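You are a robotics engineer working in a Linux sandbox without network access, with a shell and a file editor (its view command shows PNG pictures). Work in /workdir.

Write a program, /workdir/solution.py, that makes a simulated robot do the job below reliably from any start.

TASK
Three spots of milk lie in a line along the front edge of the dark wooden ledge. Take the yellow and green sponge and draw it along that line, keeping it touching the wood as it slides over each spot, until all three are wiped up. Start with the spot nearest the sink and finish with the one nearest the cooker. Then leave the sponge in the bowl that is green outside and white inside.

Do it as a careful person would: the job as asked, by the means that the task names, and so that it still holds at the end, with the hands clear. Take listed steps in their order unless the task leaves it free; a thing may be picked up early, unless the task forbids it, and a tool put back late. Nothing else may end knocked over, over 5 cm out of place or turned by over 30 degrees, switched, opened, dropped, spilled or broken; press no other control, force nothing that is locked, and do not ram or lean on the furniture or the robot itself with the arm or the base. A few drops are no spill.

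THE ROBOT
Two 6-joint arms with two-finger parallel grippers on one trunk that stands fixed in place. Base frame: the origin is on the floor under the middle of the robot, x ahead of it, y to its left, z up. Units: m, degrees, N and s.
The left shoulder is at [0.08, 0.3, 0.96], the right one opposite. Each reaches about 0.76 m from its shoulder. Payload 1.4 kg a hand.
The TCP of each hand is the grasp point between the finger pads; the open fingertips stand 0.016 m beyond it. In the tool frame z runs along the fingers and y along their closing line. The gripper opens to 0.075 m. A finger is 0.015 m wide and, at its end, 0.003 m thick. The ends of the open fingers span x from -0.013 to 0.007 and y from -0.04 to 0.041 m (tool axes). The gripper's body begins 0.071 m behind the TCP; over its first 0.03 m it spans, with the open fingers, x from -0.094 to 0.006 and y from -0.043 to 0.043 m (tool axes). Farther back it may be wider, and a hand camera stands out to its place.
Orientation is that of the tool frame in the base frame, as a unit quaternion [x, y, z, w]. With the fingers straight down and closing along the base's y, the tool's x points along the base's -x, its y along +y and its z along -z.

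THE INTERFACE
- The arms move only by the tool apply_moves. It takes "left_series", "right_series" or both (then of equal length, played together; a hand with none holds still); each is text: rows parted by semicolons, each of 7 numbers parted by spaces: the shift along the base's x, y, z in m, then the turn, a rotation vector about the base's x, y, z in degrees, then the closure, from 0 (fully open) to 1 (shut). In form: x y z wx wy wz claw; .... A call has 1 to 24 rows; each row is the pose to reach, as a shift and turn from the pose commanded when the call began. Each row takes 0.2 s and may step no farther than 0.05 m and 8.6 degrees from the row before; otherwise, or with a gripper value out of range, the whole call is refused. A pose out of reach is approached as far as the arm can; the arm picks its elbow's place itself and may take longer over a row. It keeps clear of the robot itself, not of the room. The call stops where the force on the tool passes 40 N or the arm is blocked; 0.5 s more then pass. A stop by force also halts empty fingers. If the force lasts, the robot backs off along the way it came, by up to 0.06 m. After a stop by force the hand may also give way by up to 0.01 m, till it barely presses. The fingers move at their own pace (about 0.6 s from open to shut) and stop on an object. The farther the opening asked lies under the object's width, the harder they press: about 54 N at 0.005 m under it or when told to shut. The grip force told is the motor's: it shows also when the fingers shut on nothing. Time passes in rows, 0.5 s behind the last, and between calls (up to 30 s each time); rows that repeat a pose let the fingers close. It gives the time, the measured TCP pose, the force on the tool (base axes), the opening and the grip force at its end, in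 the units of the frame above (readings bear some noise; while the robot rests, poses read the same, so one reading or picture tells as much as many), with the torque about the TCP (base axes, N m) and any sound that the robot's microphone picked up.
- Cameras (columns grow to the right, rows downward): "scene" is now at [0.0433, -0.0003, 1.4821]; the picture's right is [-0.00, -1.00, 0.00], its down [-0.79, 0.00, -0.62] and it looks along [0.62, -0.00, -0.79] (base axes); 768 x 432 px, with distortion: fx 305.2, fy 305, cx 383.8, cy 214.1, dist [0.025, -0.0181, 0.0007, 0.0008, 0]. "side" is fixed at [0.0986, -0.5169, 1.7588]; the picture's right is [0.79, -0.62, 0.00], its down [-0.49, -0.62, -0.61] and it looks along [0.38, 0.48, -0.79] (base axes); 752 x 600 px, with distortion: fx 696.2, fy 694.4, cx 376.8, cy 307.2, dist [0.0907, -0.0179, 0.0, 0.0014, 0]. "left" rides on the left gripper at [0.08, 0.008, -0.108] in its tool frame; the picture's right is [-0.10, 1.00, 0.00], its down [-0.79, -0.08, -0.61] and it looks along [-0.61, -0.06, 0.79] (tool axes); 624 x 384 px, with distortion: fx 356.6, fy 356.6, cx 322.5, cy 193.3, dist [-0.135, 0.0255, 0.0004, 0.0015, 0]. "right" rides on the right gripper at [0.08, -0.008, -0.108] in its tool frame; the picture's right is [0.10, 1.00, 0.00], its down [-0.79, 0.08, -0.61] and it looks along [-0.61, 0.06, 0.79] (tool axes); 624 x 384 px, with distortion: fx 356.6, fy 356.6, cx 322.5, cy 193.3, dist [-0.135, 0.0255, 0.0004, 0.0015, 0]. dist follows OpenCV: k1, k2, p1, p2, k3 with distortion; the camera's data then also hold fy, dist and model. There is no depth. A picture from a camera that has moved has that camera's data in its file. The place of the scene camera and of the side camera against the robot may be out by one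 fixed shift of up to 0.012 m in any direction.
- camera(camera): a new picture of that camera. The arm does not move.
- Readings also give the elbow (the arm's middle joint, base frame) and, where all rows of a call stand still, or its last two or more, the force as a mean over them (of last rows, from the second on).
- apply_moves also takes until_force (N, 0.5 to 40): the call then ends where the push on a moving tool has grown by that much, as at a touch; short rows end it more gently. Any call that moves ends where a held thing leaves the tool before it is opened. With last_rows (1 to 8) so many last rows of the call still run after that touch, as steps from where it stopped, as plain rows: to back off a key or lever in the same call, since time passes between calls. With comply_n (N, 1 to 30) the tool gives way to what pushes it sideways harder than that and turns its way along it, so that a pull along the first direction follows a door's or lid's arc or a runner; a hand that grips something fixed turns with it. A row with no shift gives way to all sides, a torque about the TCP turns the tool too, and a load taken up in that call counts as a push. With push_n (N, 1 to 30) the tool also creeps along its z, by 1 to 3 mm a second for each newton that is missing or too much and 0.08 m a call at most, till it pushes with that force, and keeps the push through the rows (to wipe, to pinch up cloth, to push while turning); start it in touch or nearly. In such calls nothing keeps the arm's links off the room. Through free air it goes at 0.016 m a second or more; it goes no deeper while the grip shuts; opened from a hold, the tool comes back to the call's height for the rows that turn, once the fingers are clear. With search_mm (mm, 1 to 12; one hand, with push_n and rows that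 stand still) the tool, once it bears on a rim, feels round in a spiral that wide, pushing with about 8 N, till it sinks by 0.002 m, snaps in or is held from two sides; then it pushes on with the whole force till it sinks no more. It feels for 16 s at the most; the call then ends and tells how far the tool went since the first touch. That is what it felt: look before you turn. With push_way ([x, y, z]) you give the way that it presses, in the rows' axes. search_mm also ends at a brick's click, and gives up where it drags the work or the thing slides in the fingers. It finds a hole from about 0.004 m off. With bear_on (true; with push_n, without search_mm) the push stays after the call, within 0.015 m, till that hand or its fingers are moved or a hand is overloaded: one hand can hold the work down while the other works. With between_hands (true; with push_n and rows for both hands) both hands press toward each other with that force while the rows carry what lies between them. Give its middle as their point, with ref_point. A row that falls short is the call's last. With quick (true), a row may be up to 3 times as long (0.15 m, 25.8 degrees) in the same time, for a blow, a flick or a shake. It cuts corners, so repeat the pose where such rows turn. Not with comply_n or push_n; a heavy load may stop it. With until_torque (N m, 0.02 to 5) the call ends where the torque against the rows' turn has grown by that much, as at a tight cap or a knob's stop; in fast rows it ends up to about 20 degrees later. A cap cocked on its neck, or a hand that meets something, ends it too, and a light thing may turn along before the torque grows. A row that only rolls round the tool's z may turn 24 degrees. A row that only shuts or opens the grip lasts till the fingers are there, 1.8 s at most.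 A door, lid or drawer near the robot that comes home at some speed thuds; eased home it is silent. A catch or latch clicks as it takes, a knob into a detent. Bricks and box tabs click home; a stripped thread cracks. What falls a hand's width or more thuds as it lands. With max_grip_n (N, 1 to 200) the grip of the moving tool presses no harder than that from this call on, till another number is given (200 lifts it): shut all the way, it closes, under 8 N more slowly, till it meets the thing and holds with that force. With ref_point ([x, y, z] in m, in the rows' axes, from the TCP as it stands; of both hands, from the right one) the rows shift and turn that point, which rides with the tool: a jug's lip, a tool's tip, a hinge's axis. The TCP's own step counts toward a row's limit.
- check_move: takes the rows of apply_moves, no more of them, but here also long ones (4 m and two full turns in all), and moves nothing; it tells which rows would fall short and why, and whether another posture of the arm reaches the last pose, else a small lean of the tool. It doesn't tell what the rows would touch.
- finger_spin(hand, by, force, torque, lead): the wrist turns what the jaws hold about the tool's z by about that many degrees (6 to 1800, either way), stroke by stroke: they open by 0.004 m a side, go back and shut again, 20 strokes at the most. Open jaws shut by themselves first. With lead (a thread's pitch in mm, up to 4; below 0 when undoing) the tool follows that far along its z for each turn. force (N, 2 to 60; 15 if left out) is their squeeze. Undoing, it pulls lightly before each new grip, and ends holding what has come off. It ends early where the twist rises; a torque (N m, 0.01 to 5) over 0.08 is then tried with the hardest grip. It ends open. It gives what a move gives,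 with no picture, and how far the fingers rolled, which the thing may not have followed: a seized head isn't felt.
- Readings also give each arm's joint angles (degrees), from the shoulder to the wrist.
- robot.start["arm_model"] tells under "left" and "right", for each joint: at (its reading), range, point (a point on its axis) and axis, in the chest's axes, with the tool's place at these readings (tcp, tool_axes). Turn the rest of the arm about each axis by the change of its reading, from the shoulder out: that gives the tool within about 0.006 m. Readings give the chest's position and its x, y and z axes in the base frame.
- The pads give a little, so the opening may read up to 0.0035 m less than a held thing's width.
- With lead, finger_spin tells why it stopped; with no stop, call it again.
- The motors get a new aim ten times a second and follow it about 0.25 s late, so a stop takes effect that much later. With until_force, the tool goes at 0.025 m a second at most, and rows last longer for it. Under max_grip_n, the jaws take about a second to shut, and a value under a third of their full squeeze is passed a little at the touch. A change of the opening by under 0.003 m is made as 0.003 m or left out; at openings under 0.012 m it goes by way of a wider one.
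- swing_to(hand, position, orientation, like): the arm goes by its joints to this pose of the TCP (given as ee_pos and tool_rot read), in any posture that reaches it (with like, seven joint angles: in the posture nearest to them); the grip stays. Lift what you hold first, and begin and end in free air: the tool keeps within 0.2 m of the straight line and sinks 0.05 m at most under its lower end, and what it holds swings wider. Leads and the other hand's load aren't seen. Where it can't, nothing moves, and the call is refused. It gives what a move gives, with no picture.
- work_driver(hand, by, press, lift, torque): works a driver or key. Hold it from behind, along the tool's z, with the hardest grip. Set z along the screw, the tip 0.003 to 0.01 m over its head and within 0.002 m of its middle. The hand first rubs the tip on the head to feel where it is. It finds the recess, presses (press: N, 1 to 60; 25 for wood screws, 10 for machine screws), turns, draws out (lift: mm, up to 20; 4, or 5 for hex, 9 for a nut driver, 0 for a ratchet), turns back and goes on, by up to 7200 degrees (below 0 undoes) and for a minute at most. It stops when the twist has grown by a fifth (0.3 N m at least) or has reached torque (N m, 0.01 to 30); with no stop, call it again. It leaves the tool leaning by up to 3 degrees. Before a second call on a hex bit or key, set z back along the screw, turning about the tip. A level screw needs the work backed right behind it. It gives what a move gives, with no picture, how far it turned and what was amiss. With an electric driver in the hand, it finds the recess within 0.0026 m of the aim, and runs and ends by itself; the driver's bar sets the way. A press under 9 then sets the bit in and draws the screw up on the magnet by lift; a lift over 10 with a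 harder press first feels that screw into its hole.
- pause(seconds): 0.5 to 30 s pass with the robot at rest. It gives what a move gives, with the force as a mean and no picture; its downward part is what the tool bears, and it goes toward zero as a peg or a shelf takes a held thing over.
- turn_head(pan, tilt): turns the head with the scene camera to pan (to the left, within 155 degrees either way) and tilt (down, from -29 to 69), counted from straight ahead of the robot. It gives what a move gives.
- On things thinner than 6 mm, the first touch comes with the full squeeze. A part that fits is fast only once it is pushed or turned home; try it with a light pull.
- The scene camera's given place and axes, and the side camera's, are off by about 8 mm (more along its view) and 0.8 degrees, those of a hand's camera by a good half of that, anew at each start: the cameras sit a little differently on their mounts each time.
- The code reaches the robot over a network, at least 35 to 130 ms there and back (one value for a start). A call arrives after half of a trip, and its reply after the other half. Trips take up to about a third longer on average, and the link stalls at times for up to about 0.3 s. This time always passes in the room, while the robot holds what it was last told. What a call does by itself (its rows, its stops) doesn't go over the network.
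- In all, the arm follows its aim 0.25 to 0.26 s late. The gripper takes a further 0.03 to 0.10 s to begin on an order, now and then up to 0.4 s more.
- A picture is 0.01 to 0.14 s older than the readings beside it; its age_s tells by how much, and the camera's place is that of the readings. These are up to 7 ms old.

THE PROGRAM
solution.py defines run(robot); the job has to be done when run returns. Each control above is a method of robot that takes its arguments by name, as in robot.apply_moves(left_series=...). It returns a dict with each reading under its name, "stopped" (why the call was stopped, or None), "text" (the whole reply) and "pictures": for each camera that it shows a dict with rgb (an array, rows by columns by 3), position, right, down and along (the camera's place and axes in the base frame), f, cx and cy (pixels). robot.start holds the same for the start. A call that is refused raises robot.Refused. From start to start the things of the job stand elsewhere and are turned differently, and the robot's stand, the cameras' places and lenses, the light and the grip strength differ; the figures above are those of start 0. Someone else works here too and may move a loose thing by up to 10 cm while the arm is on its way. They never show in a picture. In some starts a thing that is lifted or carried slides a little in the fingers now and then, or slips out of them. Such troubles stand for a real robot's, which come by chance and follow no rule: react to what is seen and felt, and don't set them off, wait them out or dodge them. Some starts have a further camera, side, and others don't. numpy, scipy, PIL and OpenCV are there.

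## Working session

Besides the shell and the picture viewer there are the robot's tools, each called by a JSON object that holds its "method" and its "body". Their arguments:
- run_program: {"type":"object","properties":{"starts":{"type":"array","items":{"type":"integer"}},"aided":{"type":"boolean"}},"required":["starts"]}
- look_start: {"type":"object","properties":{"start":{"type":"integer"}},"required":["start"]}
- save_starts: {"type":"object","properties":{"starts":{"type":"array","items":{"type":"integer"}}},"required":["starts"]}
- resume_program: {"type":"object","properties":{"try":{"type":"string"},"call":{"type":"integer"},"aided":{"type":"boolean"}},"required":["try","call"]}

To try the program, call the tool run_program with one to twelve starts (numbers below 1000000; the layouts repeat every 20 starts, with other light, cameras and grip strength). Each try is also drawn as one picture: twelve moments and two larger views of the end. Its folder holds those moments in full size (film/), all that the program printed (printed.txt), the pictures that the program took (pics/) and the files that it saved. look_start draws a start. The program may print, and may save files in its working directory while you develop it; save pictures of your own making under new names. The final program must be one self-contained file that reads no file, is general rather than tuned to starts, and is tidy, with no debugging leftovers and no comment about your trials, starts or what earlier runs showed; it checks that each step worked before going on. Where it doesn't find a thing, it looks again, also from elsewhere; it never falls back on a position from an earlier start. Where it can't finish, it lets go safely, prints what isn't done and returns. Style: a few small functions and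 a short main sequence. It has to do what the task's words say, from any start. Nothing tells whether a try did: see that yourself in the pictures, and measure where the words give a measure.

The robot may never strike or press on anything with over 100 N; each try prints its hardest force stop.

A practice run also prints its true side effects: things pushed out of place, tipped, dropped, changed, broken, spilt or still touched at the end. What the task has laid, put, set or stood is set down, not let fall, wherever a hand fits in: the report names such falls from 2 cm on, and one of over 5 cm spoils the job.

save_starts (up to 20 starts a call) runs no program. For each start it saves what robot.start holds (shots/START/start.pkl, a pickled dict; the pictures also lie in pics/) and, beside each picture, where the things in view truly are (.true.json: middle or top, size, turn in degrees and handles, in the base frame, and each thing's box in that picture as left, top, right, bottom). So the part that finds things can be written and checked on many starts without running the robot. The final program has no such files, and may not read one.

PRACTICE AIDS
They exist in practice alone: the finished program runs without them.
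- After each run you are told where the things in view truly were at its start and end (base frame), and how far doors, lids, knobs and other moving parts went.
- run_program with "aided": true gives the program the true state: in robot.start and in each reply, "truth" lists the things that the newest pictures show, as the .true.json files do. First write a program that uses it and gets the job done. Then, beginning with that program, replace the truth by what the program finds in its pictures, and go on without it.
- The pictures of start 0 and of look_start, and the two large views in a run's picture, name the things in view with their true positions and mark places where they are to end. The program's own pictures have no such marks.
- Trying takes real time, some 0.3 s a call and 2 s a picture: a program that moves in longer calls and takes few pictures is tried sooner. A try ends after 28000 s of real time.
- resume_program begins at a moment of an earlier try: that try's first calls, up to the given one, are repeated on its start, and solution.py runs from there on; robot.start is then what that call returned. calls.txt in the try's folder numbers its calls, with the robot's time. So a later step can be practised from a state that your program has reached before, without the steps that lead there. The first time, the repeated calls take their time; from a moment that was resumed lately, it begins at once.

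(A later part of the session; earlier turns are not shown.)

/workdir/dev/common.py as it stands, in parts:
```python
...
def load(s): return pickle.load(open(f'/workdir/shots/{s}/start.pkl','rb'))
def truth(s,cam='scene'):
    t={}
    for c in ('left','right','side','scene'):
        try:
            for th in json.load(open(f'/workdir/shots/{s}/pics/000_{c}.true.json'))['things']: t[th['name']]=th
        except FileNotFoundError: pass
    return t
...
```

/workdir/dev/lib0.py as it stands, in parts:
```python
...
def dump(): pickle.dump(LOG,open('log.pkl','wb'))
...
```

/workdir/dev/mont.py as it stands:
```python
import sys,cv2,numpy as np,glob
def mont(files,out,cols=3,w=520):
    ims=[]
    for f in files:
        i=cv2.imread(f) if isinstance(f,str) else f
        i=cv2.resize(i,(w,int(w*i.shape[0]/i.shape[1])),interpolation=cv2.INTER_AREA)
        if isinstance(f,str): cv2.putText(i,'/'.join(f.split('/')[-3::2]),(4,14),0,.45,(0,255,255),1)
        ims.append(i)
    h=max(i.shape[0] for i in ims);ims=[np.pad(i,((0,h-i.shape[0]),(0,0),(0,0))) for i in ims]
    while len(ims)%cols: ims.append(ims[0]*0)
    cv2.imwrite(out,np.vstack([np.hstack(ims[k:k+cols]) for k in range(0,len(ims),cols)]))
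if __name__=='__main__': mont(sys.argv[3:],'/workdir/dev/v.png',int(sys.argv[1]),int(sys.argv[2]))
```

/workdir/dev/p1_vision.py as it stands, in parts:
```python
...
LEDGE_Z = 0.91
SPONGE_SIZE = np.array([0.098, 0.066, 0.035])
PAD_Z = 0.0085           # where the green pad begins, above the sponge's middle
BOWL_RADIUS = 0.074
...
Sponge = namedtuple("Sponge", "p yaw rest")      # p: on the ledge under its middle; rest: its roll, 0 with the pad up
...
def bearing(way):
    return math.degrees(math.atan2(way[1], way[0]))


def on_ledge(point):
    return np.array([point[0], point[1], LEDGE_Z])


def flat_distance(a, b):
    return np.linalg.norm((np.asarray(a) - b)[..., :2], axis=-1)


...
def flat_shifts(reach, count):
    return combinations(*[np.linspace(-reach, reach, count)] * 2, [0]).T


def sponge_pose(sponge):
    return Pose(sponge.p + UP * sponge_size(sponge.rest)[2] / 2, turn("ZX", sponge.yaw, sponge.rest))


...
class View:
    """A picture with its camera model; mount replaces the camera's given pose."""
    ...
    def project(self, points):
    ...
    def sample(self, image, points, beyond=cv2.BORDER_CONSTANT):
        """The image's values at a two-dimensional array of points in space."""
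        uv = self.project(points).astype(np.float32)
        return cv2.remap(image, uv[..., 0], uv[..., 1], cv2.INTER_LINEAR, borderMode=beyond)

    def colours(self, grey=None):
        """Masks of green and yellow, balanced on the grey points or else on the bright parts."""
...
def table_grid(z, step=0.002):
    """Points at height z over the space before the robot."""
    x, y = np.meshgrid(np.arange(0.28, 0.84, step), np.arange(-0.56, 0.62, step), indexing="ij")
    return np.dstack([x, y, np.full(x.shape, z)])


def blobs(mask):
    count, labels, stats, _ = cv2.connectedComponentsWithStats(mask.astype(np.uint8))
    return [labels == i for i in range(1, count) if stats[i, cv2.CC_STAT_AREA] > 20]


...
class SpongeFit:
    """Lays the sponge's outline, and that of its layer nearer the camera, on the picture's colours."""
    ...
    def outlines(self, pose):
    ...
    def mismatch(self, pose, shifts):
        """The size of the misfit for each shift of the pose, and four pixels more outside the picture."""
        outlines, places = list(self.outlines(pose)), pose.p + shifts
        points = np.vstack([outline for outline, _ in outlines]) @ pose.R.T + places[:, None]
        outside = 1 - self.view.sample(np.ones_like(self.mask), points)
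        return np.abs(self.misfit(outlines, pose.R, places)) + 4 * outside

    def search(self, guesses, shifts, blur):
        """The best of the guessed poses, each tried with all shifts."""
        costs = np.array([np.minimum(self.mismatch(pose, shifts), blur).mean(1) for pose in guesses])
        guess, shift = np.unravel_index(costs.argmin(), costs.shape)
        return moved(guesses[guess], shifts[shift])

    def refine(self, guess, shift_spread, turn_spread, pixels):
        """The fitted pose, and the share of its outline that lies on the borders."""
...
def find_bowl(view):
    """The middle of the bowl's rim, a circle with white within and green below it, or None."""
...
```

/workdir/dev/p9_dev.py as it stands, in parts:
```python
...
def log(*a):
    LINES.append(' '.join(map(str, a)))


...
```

View /workdir/dev/v.png

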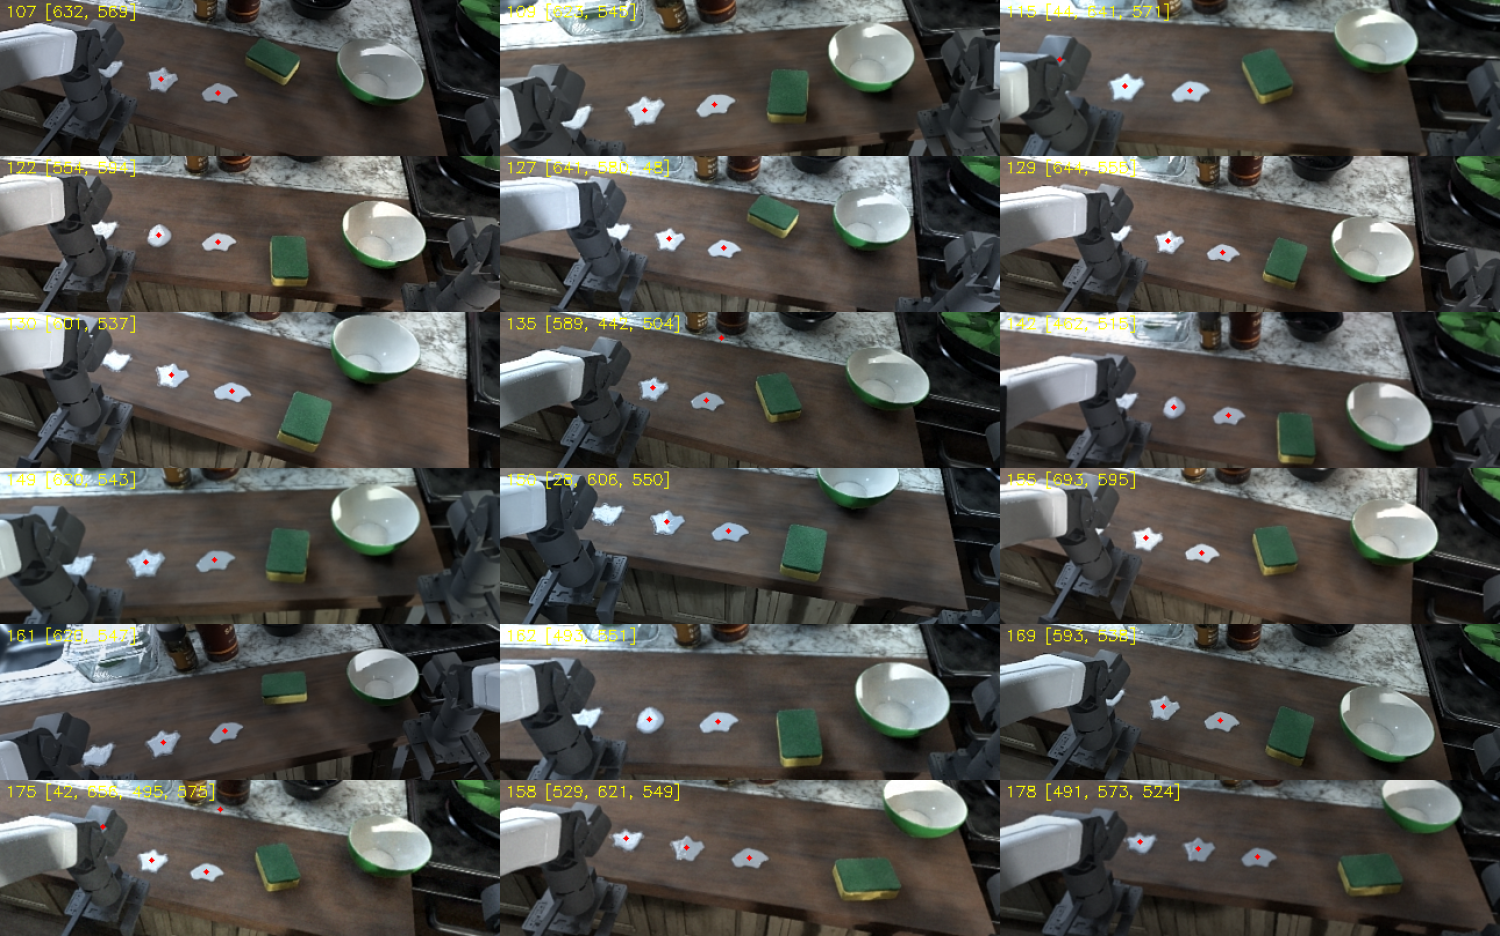

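```bash
cd /workdir/dev; cat > t20.py <<'E'
import sys,numpy as np,cv2
exec(open('p1_vision.py').read())
from common import load,truth
from mont import mont
ims=[]
for s in eval(sys.argv[1]):
    p=load(s)['pictures']['scene'];view=View(p);t=truth(s)['sponge'];u=view.project(np.array(t['centre'])).astype(int)
    bowl=find_bowl(view)
    fit, grid = SpongeFit(view), table_grid(LEDGE_Z + 0.025)
    G,Y=view.colours()
    green, yellow = (view.sample(mask, grid) > 0 for mask in view.colours())
    K=5;im=cv2.resize(p['rgb'][u[1]-35:u[1]+35,u[0]-50:u[0]+50,::-1],None,fx=K,fy=K,interpolation=cv2.INTER_NEAREST);raw=im.copy()
    for m,c in ((G,(255,128,0)),(Y,(255,0,255))):
        cs,_=cv2.findContours(cv2.resize(m[u[1]-35:u[1]+35,u[0]-50:u[0]+50],None,fx=K,fy=K,interpolation=cv2.INTER_NEAREST),cv2.RETR_LIST,cv2.CHAIN_APPROX_NONE);cv2.drawContours(im,cs,-1,c,1)
    for blob in blobs(view.sample(fit.mask, grid) & (flat_distance(grid, bowl) > BOWL_RADIUS + 0.008)):
        place, green_share = on_ledge(grid[blob].mean(0)), green[blob].mean()
        if flat_distance(place,t['centre'])>.06: continue
        print(s,place.round(3),blob.sum(),(blob&yellow).sum(),(blob&green).sum(),green_share)
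        for rest in (0 if green_share > 0.4 else 180, 90):
            guesses = [sponge_pose(Sponge(place, yaw, rest)) for yaw in range(0, 360 if rest == 90 else 180, 10)]
            pose, share = fit.refine(fit.search(guesses, flat_shifts(0.016, 9), 4), [0.02, 0.02, 1e-4], [0.1, 0.1, 15], 1.0)
            print('  ',rest,share)
            if rest!=90:
                for o,_ in fit.outlines(pose):
                    for q in view.project(o@pose.R.T+pose.p): cv2.circle(im,tuple(np.round((q-u+[50.5,35.5])*K).astype(int)),1,(0,0,255),-1)
    ims+=[raw,im]
mont(ims,'v.png',2,500)
E
python t20.py '[158,178,138]'
```

```text
158 [ 0.506 -0.142  0.91 ] 2106 547 1546 0.7340930674264008
   0 0.5857142857142857
   90 0.5642857142857143
178 [ 0.514 -0.157  0.91 ] 2093 556 1525 0.7286192068800764
   0 0.6
   90 0.5142857142857142
138 [ 0.503 -0.141  0.91 ] 2202 605 1584 0.7193460490463215
   0 0.7214285714285714
   90 0.55
```

View /workdir/dev/v.png

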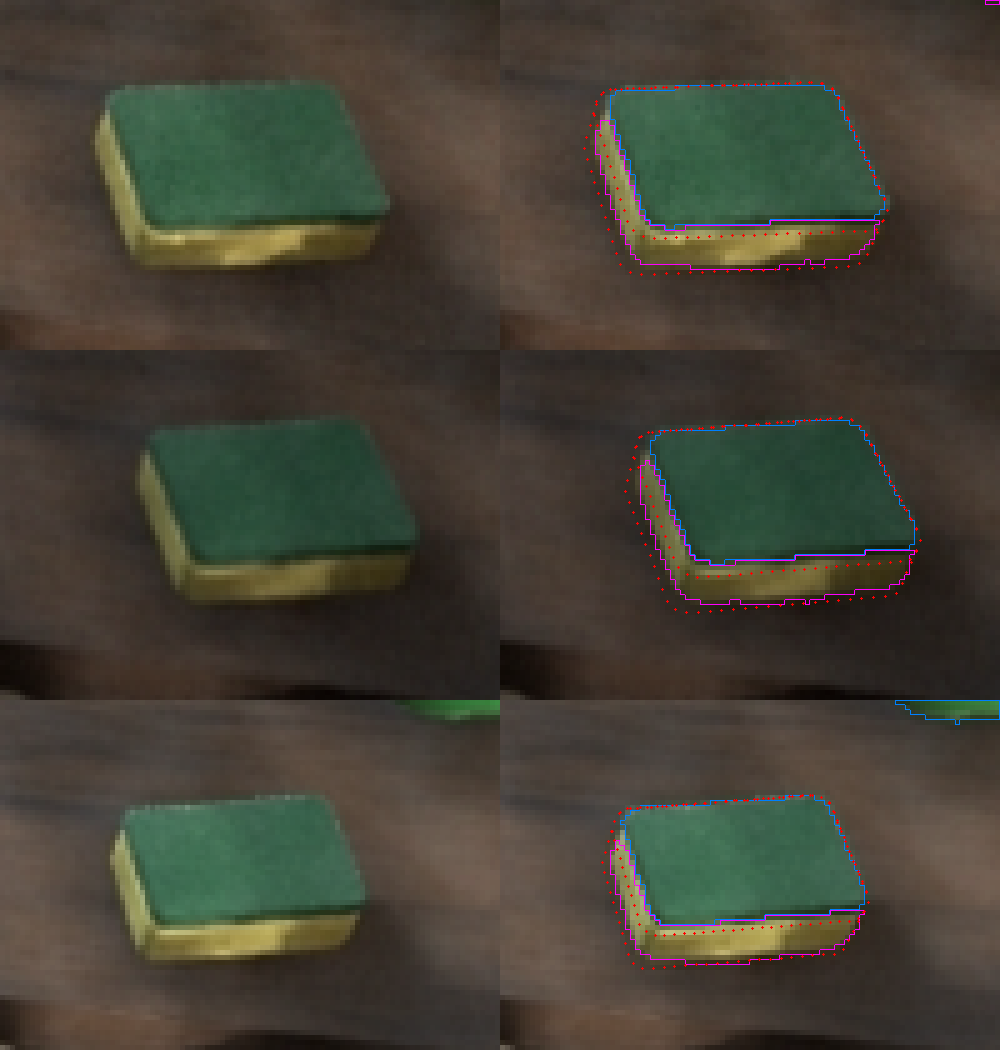

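```bash
cd /workdir/dev; python - <<'E'
from common import truth
import numpy as np
for s in list(range(20))+[138,158,178]:
    t=truth(s)['sponge'];c=np.array(t['corners'])[:,:2]
    print(s,sorted(np.round([np.linalg.norm(c[1]-c[0]),np.linalg.norm(c[2]-c[1])],4)),t['top_z'],t['centre'],{k:v for k,v in t.items() if k not in('corners','top_z','centre','name','box')} if s==0 else '')
E
cat > t21.py <<'E'
# shares of the head fit for the right and the wrong rest, over saved starts and logged pictures
import sys,pickle,glob
exec(open('p1_vision.py').read())
from common import load,truth
from multiprocessing import Pool
def one(a):
    name,p,t=a
    view=View(p);fit,grid=SpongeFit(view),table_grid(LEDGE_Z+.025)
    green, yellow = (view.sample(mask, grid) > 0 for mask in view.colours())
    out=[]
    for blob in blobs(view.sample(fit.mask, grid)):
        place, green_share = on_ledge(grid[blob].mean(0)), green[blob].mean()
        if not 600 < blob.sum() < 5000 or (blob & yellow).sum() < 40 or (blob & green).sum() < 40: continue
        row=[]
        for rest in (0 if green_share > 0.4 else 180, 90):
            guesses = [sponge_pose(Sponge(place, yaw, rest)) for yaw in range(0, 360 if rest == 90 else 180, 10)]
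            g=fit.search(guesses, flat_shifts(0.016, 9), 4)
            for px,dz in ((1,1e-4),(1.5,1e-4)):
                pose, share = fit.refine(g, [0.02, 0.02, dz], [0.1, 0.1, 15], px);row.append(share)
        out.append((name,flat_distance(place,t['centre'])<.05,t['top_z']>.96,round(green_share,2),np.round(row,2)))
    return out
jobs=[(str(s),load(s)['pictures']['scene'],truth(s)['sponge']) for s in list(range(20))+list(range(100,180))]
for d in glob.glob('../runs/00[79]_*'):
    for i,(n,cam,r) in enumerate(pickle.load(open(d+'/log.pkl','rb'))[1:]):
        t=[t for t in r.get('truth') or [] if t['name']=='sponge']
        if cam=='scene' and t and t[0]['top_z']>.965 and t[0]['centre'][2]<.946 and r['left_ee_pos'][1]>.45 and r['right_ee_pos'][1]<-.37: jobs.append((d[-11:]+':%d'%i,r['pictures']['scene'],t[0]))
R=[o for x in Pool(2).map(one,jobs) for o in x]
flat=np.array([r[4] for r in R if r[1] and not r[2]])
print('flat n',len(flat),'min',flat.min(0),'p5',np.percentile(flat,5,axis=0),'median',np.median(flat,0),'max',flat.max(0),'least margin',(flat[:,0]-flat[:,2]).min(),(flat[:,1]-flat[:,3]).min(),'green',min(r[3] for r in R if r[1] and not r[2]))
for r in R:
    if not r[1] or r[2]: print(r)
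E
python t21.py
```

```text
0 [np.float64(0.0604), np.float64(0.0891)] 0.942 [0.447, -0.117, 0.926] {}
1 [np.float64(0.0594), np.float64(0.0895)] 0.942 [0.559, -0.03, 0.926] 
2 [np.float64(0.0604), np.float64(0.0896)] 0.942 [0.441, -0.038, 0.926] 
3 [np.float64(0.059), np.float64(0.089)] 0.942 [0.533, 0.037, 0.926] 
4 [np.float64(0.0589), np.float64(0.0893)] 0.942 [0.631, -0.108, 0.926] 
5 [np.float64(0.0594), np.float64(0.0897)] 0.942 [0.503, -0.057, 0.926] 
6 [np.float64(0.0595), np.float64(0.0895)] 0.942 [0.5, -0.06, 0.926] 
7 [np.float64(0.0592), np.float64(0.0902)] 0.942 [0.579, 0.012, 0.926] 
8 [np.float64(0.06), np.float64(0.0901)] 0.942 [0.517, -0.097, 0.926] 
9 [np.float64(0.0597), np.float64(0.0903)] 0.942 [0.473, -0.028, 0.926] 
10 [np.float64(0.0592), np.float64(0.0893)] 0.942 [0.495, -0.034, 0.926] 
11 [np.float64(0.0602), np.float64(0.0899)] 0.942 [0.539, -0.12, 0.926] 
12 [np.float64(0.0599), np.float64(0.0897)] 0.942 [0.576, -0.088, 0.926] 
13 [np.float64(0.0594), np.float64(0.0897)] 0.942 [0.51, -0.079, 0.926] 
14 [np.float64(0.0601), np.float64(0.0892)] 0.942 [0.476, -0.049, 0.926] 
15 [np.float64(0.059), np.float64(0.089)] 0.942 [0.517, 0.015, 0.926] 
16 [np.float64(0.0595), np.float64(0.0889)] 0.942 [0.486, -0.133, 0.926] 
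17 [np.float64(0.06), np.float64(0.089)] 0.942 [0.439, -0.096, 0.926] 
18 [np.float64(0.0599), np.float64(0.0897)] 0.942 [0.51, -0.151, 0.926] 
19 [np.float64(0.06), np.float64(0.09)] 0.942 [0.525, -0.074, 0.926] 
138 [np.float64(0.0599), np.float64(0.0897)] 0.942 [0.51, -0.151, 0.926] 
158 [np.float64(0.0599), np.float64(0.0897)] 0.942 [0.51, -0.151, 0.926] 
178 [np.float64(0.0599), np.float64(0.0897)] 0.942 [0.51, -0.151, 0.926] Traceback (most recent call last):
  File "/workdir/dev/t21.py", line 26, in <module>
    if cam=='scene' and t and t[0]['top_z']>.965 and t[0]['centre'][2]<.946 and r['left_ee_pos'][1]>.45 and r['right_ee_pos'][1]<-.37: jobs.append((d[-11:]+':%d'%i,r['pictures']['scene'],t[0]))
                                                                                ~^^^^^^^^^^^^^^^
KeyError: 'left_ee_pos'
```

```bash
cd /workdir/dev; sed -i "s/ and r\['left_ee_pos'\]\[1\]>.45 and r\['right_ee_pos'\]\[1\]<-.37//" t21.py; python t21.py
cat > t22.py <<'E'
# visible size of the sponge in the side and scene pictures
import sys
exec(open('p1_vision.py').read())
from common import load,truth
from multiprocessing import Pool
BASE=SPONGE_SIZE.copy()
def one(s):
    global PAD_Z
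    t=truth(s)['sponge'];c=np.array(t['corners'])[:,:2];e=sorted([c[1]-c[0],c[2]-c[1]],key=lambda v:-np.linalg.norm(v))[0];out=[]
    for cam in ('scene','side'):
        P=load(s)['pictures']
        if cam not in P: out.append([np.nan]*5);continue
        view=View(P[cam]);row=[]
        for k in (.88,.92,.96,1,1.04):
            SPONGE_SIZE[:]=BASE*k;PAD_Z=.0085*k;fit=SpongeFit(view)
            g=fit.search([sponge_pose(Sponge(on_ledge(t['centre']),bearing(e),0))],flat_shifts(.045,31),6)
            pose,_=fit.refine(g,[.02,.02,1e-4],[.1,.1,15],1.)
            row.append(np.minimum(fit.mismatch(pose,np.zeros((1,3))),3).mean())
        out.append(row)
    return out
R=np.array(Pool(2).map(one,range(100,140)));print(np.nanmedian(R,0).round(2))
E
python t22.py
```

```text
flat n 100 min [0.59 0.8  0.22 0.35] p5 [0.6895 0.8995 0.31   0.36  ] median [0.92 1.   0.44 0.53] max [1.   1.   0.72 0.74] least margin 0.029999999999999916 0.16000000000000003 green 0.7
('4', np.False_, False, np.float64(0.93), array([0.39, 0.47, 0.42, 0.49]))
('5', np.False_, False, np.float64(0.91), array([0.3 , 0.39, 0.33, 0.4 ]))
('7', np.False_, False, np.float64(0.84), array([0.32, 0.41, 0.36, 0.41]))
('10', np.False_, False, np.float64(0.91), array([0.36, 0.44, 0.39, 0.46]))
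('15', np.False_, False, np.float64(0.9), array([0.34, 0.44, 0.33, 0.54]))
('19', np.False_, False, np.float64(0.93), array([0.35, 0.46, 0.37, 0.48]))
('101', np.False_, False, np.float64(0.89), array([0.31, 0.41, 0.36, 0.45]))
('105', np.False_, False, np.float64(0.92), array([0.35, 0.41, 0.36, 0.43]))
('107', np.False_, False, np.float64(0.87), array([0.31, 0.4 , 0.36, 0.42]))
('108', np.False_, False, np.float64(0.93), array([0.32, 0.4 , 0.39, 0.5 ]))
('110', np.False_, False, np.float64(0.89), array([0.38, 0.46, 0.43, 0.49]))
('113', np.False_, False, np.float64(0.93), array([0.36, 0.45, 0.46, 0.55]))
('115', np.False_, False, np.float64(0.9), array([0.35, 0.41, 0.44, 0.51]))
('125', np.False_, False, np.float64(0.9), array([0.35, 0.42, 0.39, 0.46]))
('134', np.False_, False, np.float64(0.93), array([0.34, 0.39, 0.32, 0.42]))
('135', np.False_, False, np.float64(0.92), array([0.33, 0.41, 0.41, 0.52]))
('139', np.False_, False, np.float64(0.93), array([0.36, 0.44, 0.38, 0.5 ]))
('141', np.False_, False, np.float64(0.91), array([0.31, 0.41, 0.36, 0.43]))
('145', np.False_, False, np.float64(0.93), array([0.32, 0.37, 0.33, 0.43]))
('147', np.False_, False, np.float64(0.86), array([0.32, 0.41, 0.39, 0.46]))
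('148', np.False_, False, np.float64(0.95), array([0.29, 0.38, 0.33, 0.42]))
('153', np.False_, False, np.float64(0.95), array([0.34, 0.43, 0.45, 0.52]))
('154', np.False_, False, np.float64(0.91), array([0.36, 0.44, 0.41, 0.48]))
('155', np.False_, False, np.float64(0.91), array([0.29, 0.42, 0.49, 0.56]))
('165', np.False_, False, np.float64(0.92), array([0.33, 0.39, 0.34, 0.44]))
('167', np.False_, False, np.float64(0.87), array([0.32, 0.38, 0.38, 0.42]))
('170', np.False_, False, np.float64(0.91), array([0.34, 0.45, 0.4 , 0.47]))
('174', np.False_, False, np.float64(0.89), array([0.31, 0.4 , 0.34, 0.41]))
('175', np.False_, False, np.float64(0.91), array([0.31, 0.43, 0.47, 0.54]))
('009_start45:14', np.True_, True, np.float64(0.28), array([0.42, 0.44, 0.89, 0.97]))
('/007_start4:18', np.True_, True, np.float64(0.25), array([0.41, 0.46, 0.96, 1.  ]))
('/007_start4:23', np.True_, True, np.float64(0.25), array([0.41, 0.46, 0.97, 1.  ]))
('/007_start4:25', np.True_, True, np.float64(0.25), array([0.41, 0.46, 0.97, 1.  ]))
('/007_start4:27', np.True_, True, np.float64(0.25), array([0.41, 0.46, 0.94, 1.  ]))
('/007_start4:29', np.True_, True, np.float64(0.26), array([0.42, 0.47, 0.96, 1.  ]))
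('/007_start4:31', np.True_, True, np.float64(0.26), array([0.41, 0.46, 0.98, 1.  ]))
('/007_start4:33', np.True_, True, np.float64(0.25), array([0.41, 0.47, 0.97, 1.  ]))
('/007_start4:35', np.True_, True, np.float64(0.25), array([0.41, 0.46, 0.98, 1.  ]))
('/007_start4:37', np.True_, True, np.float64(0.25), array([0.41, 0.46, 0.96, 1.  ]))
('/007_start4:39', np.True_, True, np.float64(0.26), array([0.41, 0.47, 0.98, 1.  ]))
('/007_start4:41', np.True_, True, np.float64(0.26), array([0.41, 0.46, 0.97, 1.  ]))
('/007_start4:43', np.True_, True, np.float64(0.25), array([0.41, 0.46, 0.96, 1.  ]))
('/007_start4:45', np.True_, True, np.float64(0.25), array([0.41, 0.47, 0.98, 1.  ]))
('009_start59:14', np.True_, True, np.float64(0.21), array([0.43, 0.45, 0.96, 1.  ]))
('009_start59:17', np.True_, True, np.float64(0.16), array([0.29, 0.31, 0.43, 0.57]))
[[1.42 0.92 0.47 0.58 1.19]
 [1.64 1.31 0.55 0.75 1.48]]
```

```bash
cd /workdir/dev; cat > t23.py <<'E'
# margins of the milk tests for true spots and for other blobs
import sys,pickle,glob,re,os
exec(open('p1_vision.py').read())
from common import load,truth
from multiprocessing import Pool
np.set_printoptions(suppress=True,precision=2,linewidth=200)
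spots={};jobs=[]
for d in sorted(glob.glob('../runs/0*')):
    f=d+'/log.txt' if os.path.exists(d+'/log.txt') else d+'/printed.txt'
    m=re.search(r'spots=(\[\[.*?\]\])',open(f).read())
    if not m: continue
    s=int(d.split('start')[1]);spots[s%20]=np.array(eval(m.group(1)))
    L=pickle.load(open(d+'/log.pkl','rb'))[1:]
    idx=[int(x) for x in re.findall(r'pic (\d+) scene[^\n]*\n\[[^\n]*\] scene ',open(f).read())]
    for i in idx: jobs.append((d[-11:]+':%d'%i,L[i][2]['pictures']['scene'],s%20))
jobs+=[(str(s),load(s)['pictures']['scene'],s%20) for s in list(range(20))+list(range(100,180))]
pickle.dump((spots,jobs),open('milk.pkl','wb'))
def one(j):
    name,p,lay=j;view=View(p);grid = table_grid(LEDGE_Z)
    top = view.sample(view.rgb, grid)
    pale, warmth = top.min(2), (top[..., 0] + 4) / (top[..., 2] + 4)
    ground = cv2.medianBlur(pale.astype(np.uint8), 61).astype(np.float32);out=[]
    for blob in blobs((pale > 1.4 * ground + 12) & (pale > 0.7 * top.max(2)) & (warmth < 1.15)):
        if np.ptp(grid[blob], axis=0).max()>.1 or blob.sum()<150: continue
        inner, outer = (cv2.dilate(blob.astype(np.uint8), np.ones((k, k), np.uint8)) > 0 for k in (7, 21))
        ring = outer & ~inner;c=grid[blob].mean(0)
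        dist=flat_distance(spots[lay],c[:2]);b=np.median(pale[blob]);r=np.percentile(pale[ring],[20,80,95])
        out.append((name,int(dist.argmin()) if dist.min()<.05 else -1,np.array([*c[:2],blob.sum(),np.percentile(warmth[ring],25)-np.median(warmth[blob]),np.median(warmth[blob]),b,r[1]/b,r[1]/max(r[0],1),r[2]/b,b/np.median(ground[blob])])))
    return out
R=[o for x in Pool(2).map(one,jobs) for o in x]
print('x y n dwarm warm pale r80/b r80/r20 r95/b b/ground')
T=[r for r in R if r[1]>=0 and not (r[1]==0 and ':' not in r[0])];A=np.array([r[2] for r in T])
print(len(T),'true\n',np.percentile(A,[0,1,5,50,95,99,100],axis=0))
for r in T:
    if r[2][3]<.09 or r[2][7]>1.45 or r[2][6]>.55: print('T',r)
for r in R:
    if r[1]==0 and ':' not in r[0] and r[2][2]>400 and (r[2][3]<.07 or r[2][7]>1.6): print('1',r)
for r in R:
    if r[1]<0 and r[2][7]<2 and r[2][6]<.75 and (r[2][3]>0.02 or r[2][5]>240): print('F',r)
E
python t23.py
```

```text
Traceback (most recent call last):
  File "/workdir/dev/t23.py", line 15, in <module>
    for i in idx: jobs.append((d[-11:]+':%d'%i,L[i][2]['pictures']['scene'],s%20))
                                               ~~~~~~~~~~~~~~~~~~~^^^^^^^^^
KeyError: 'scene'
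```

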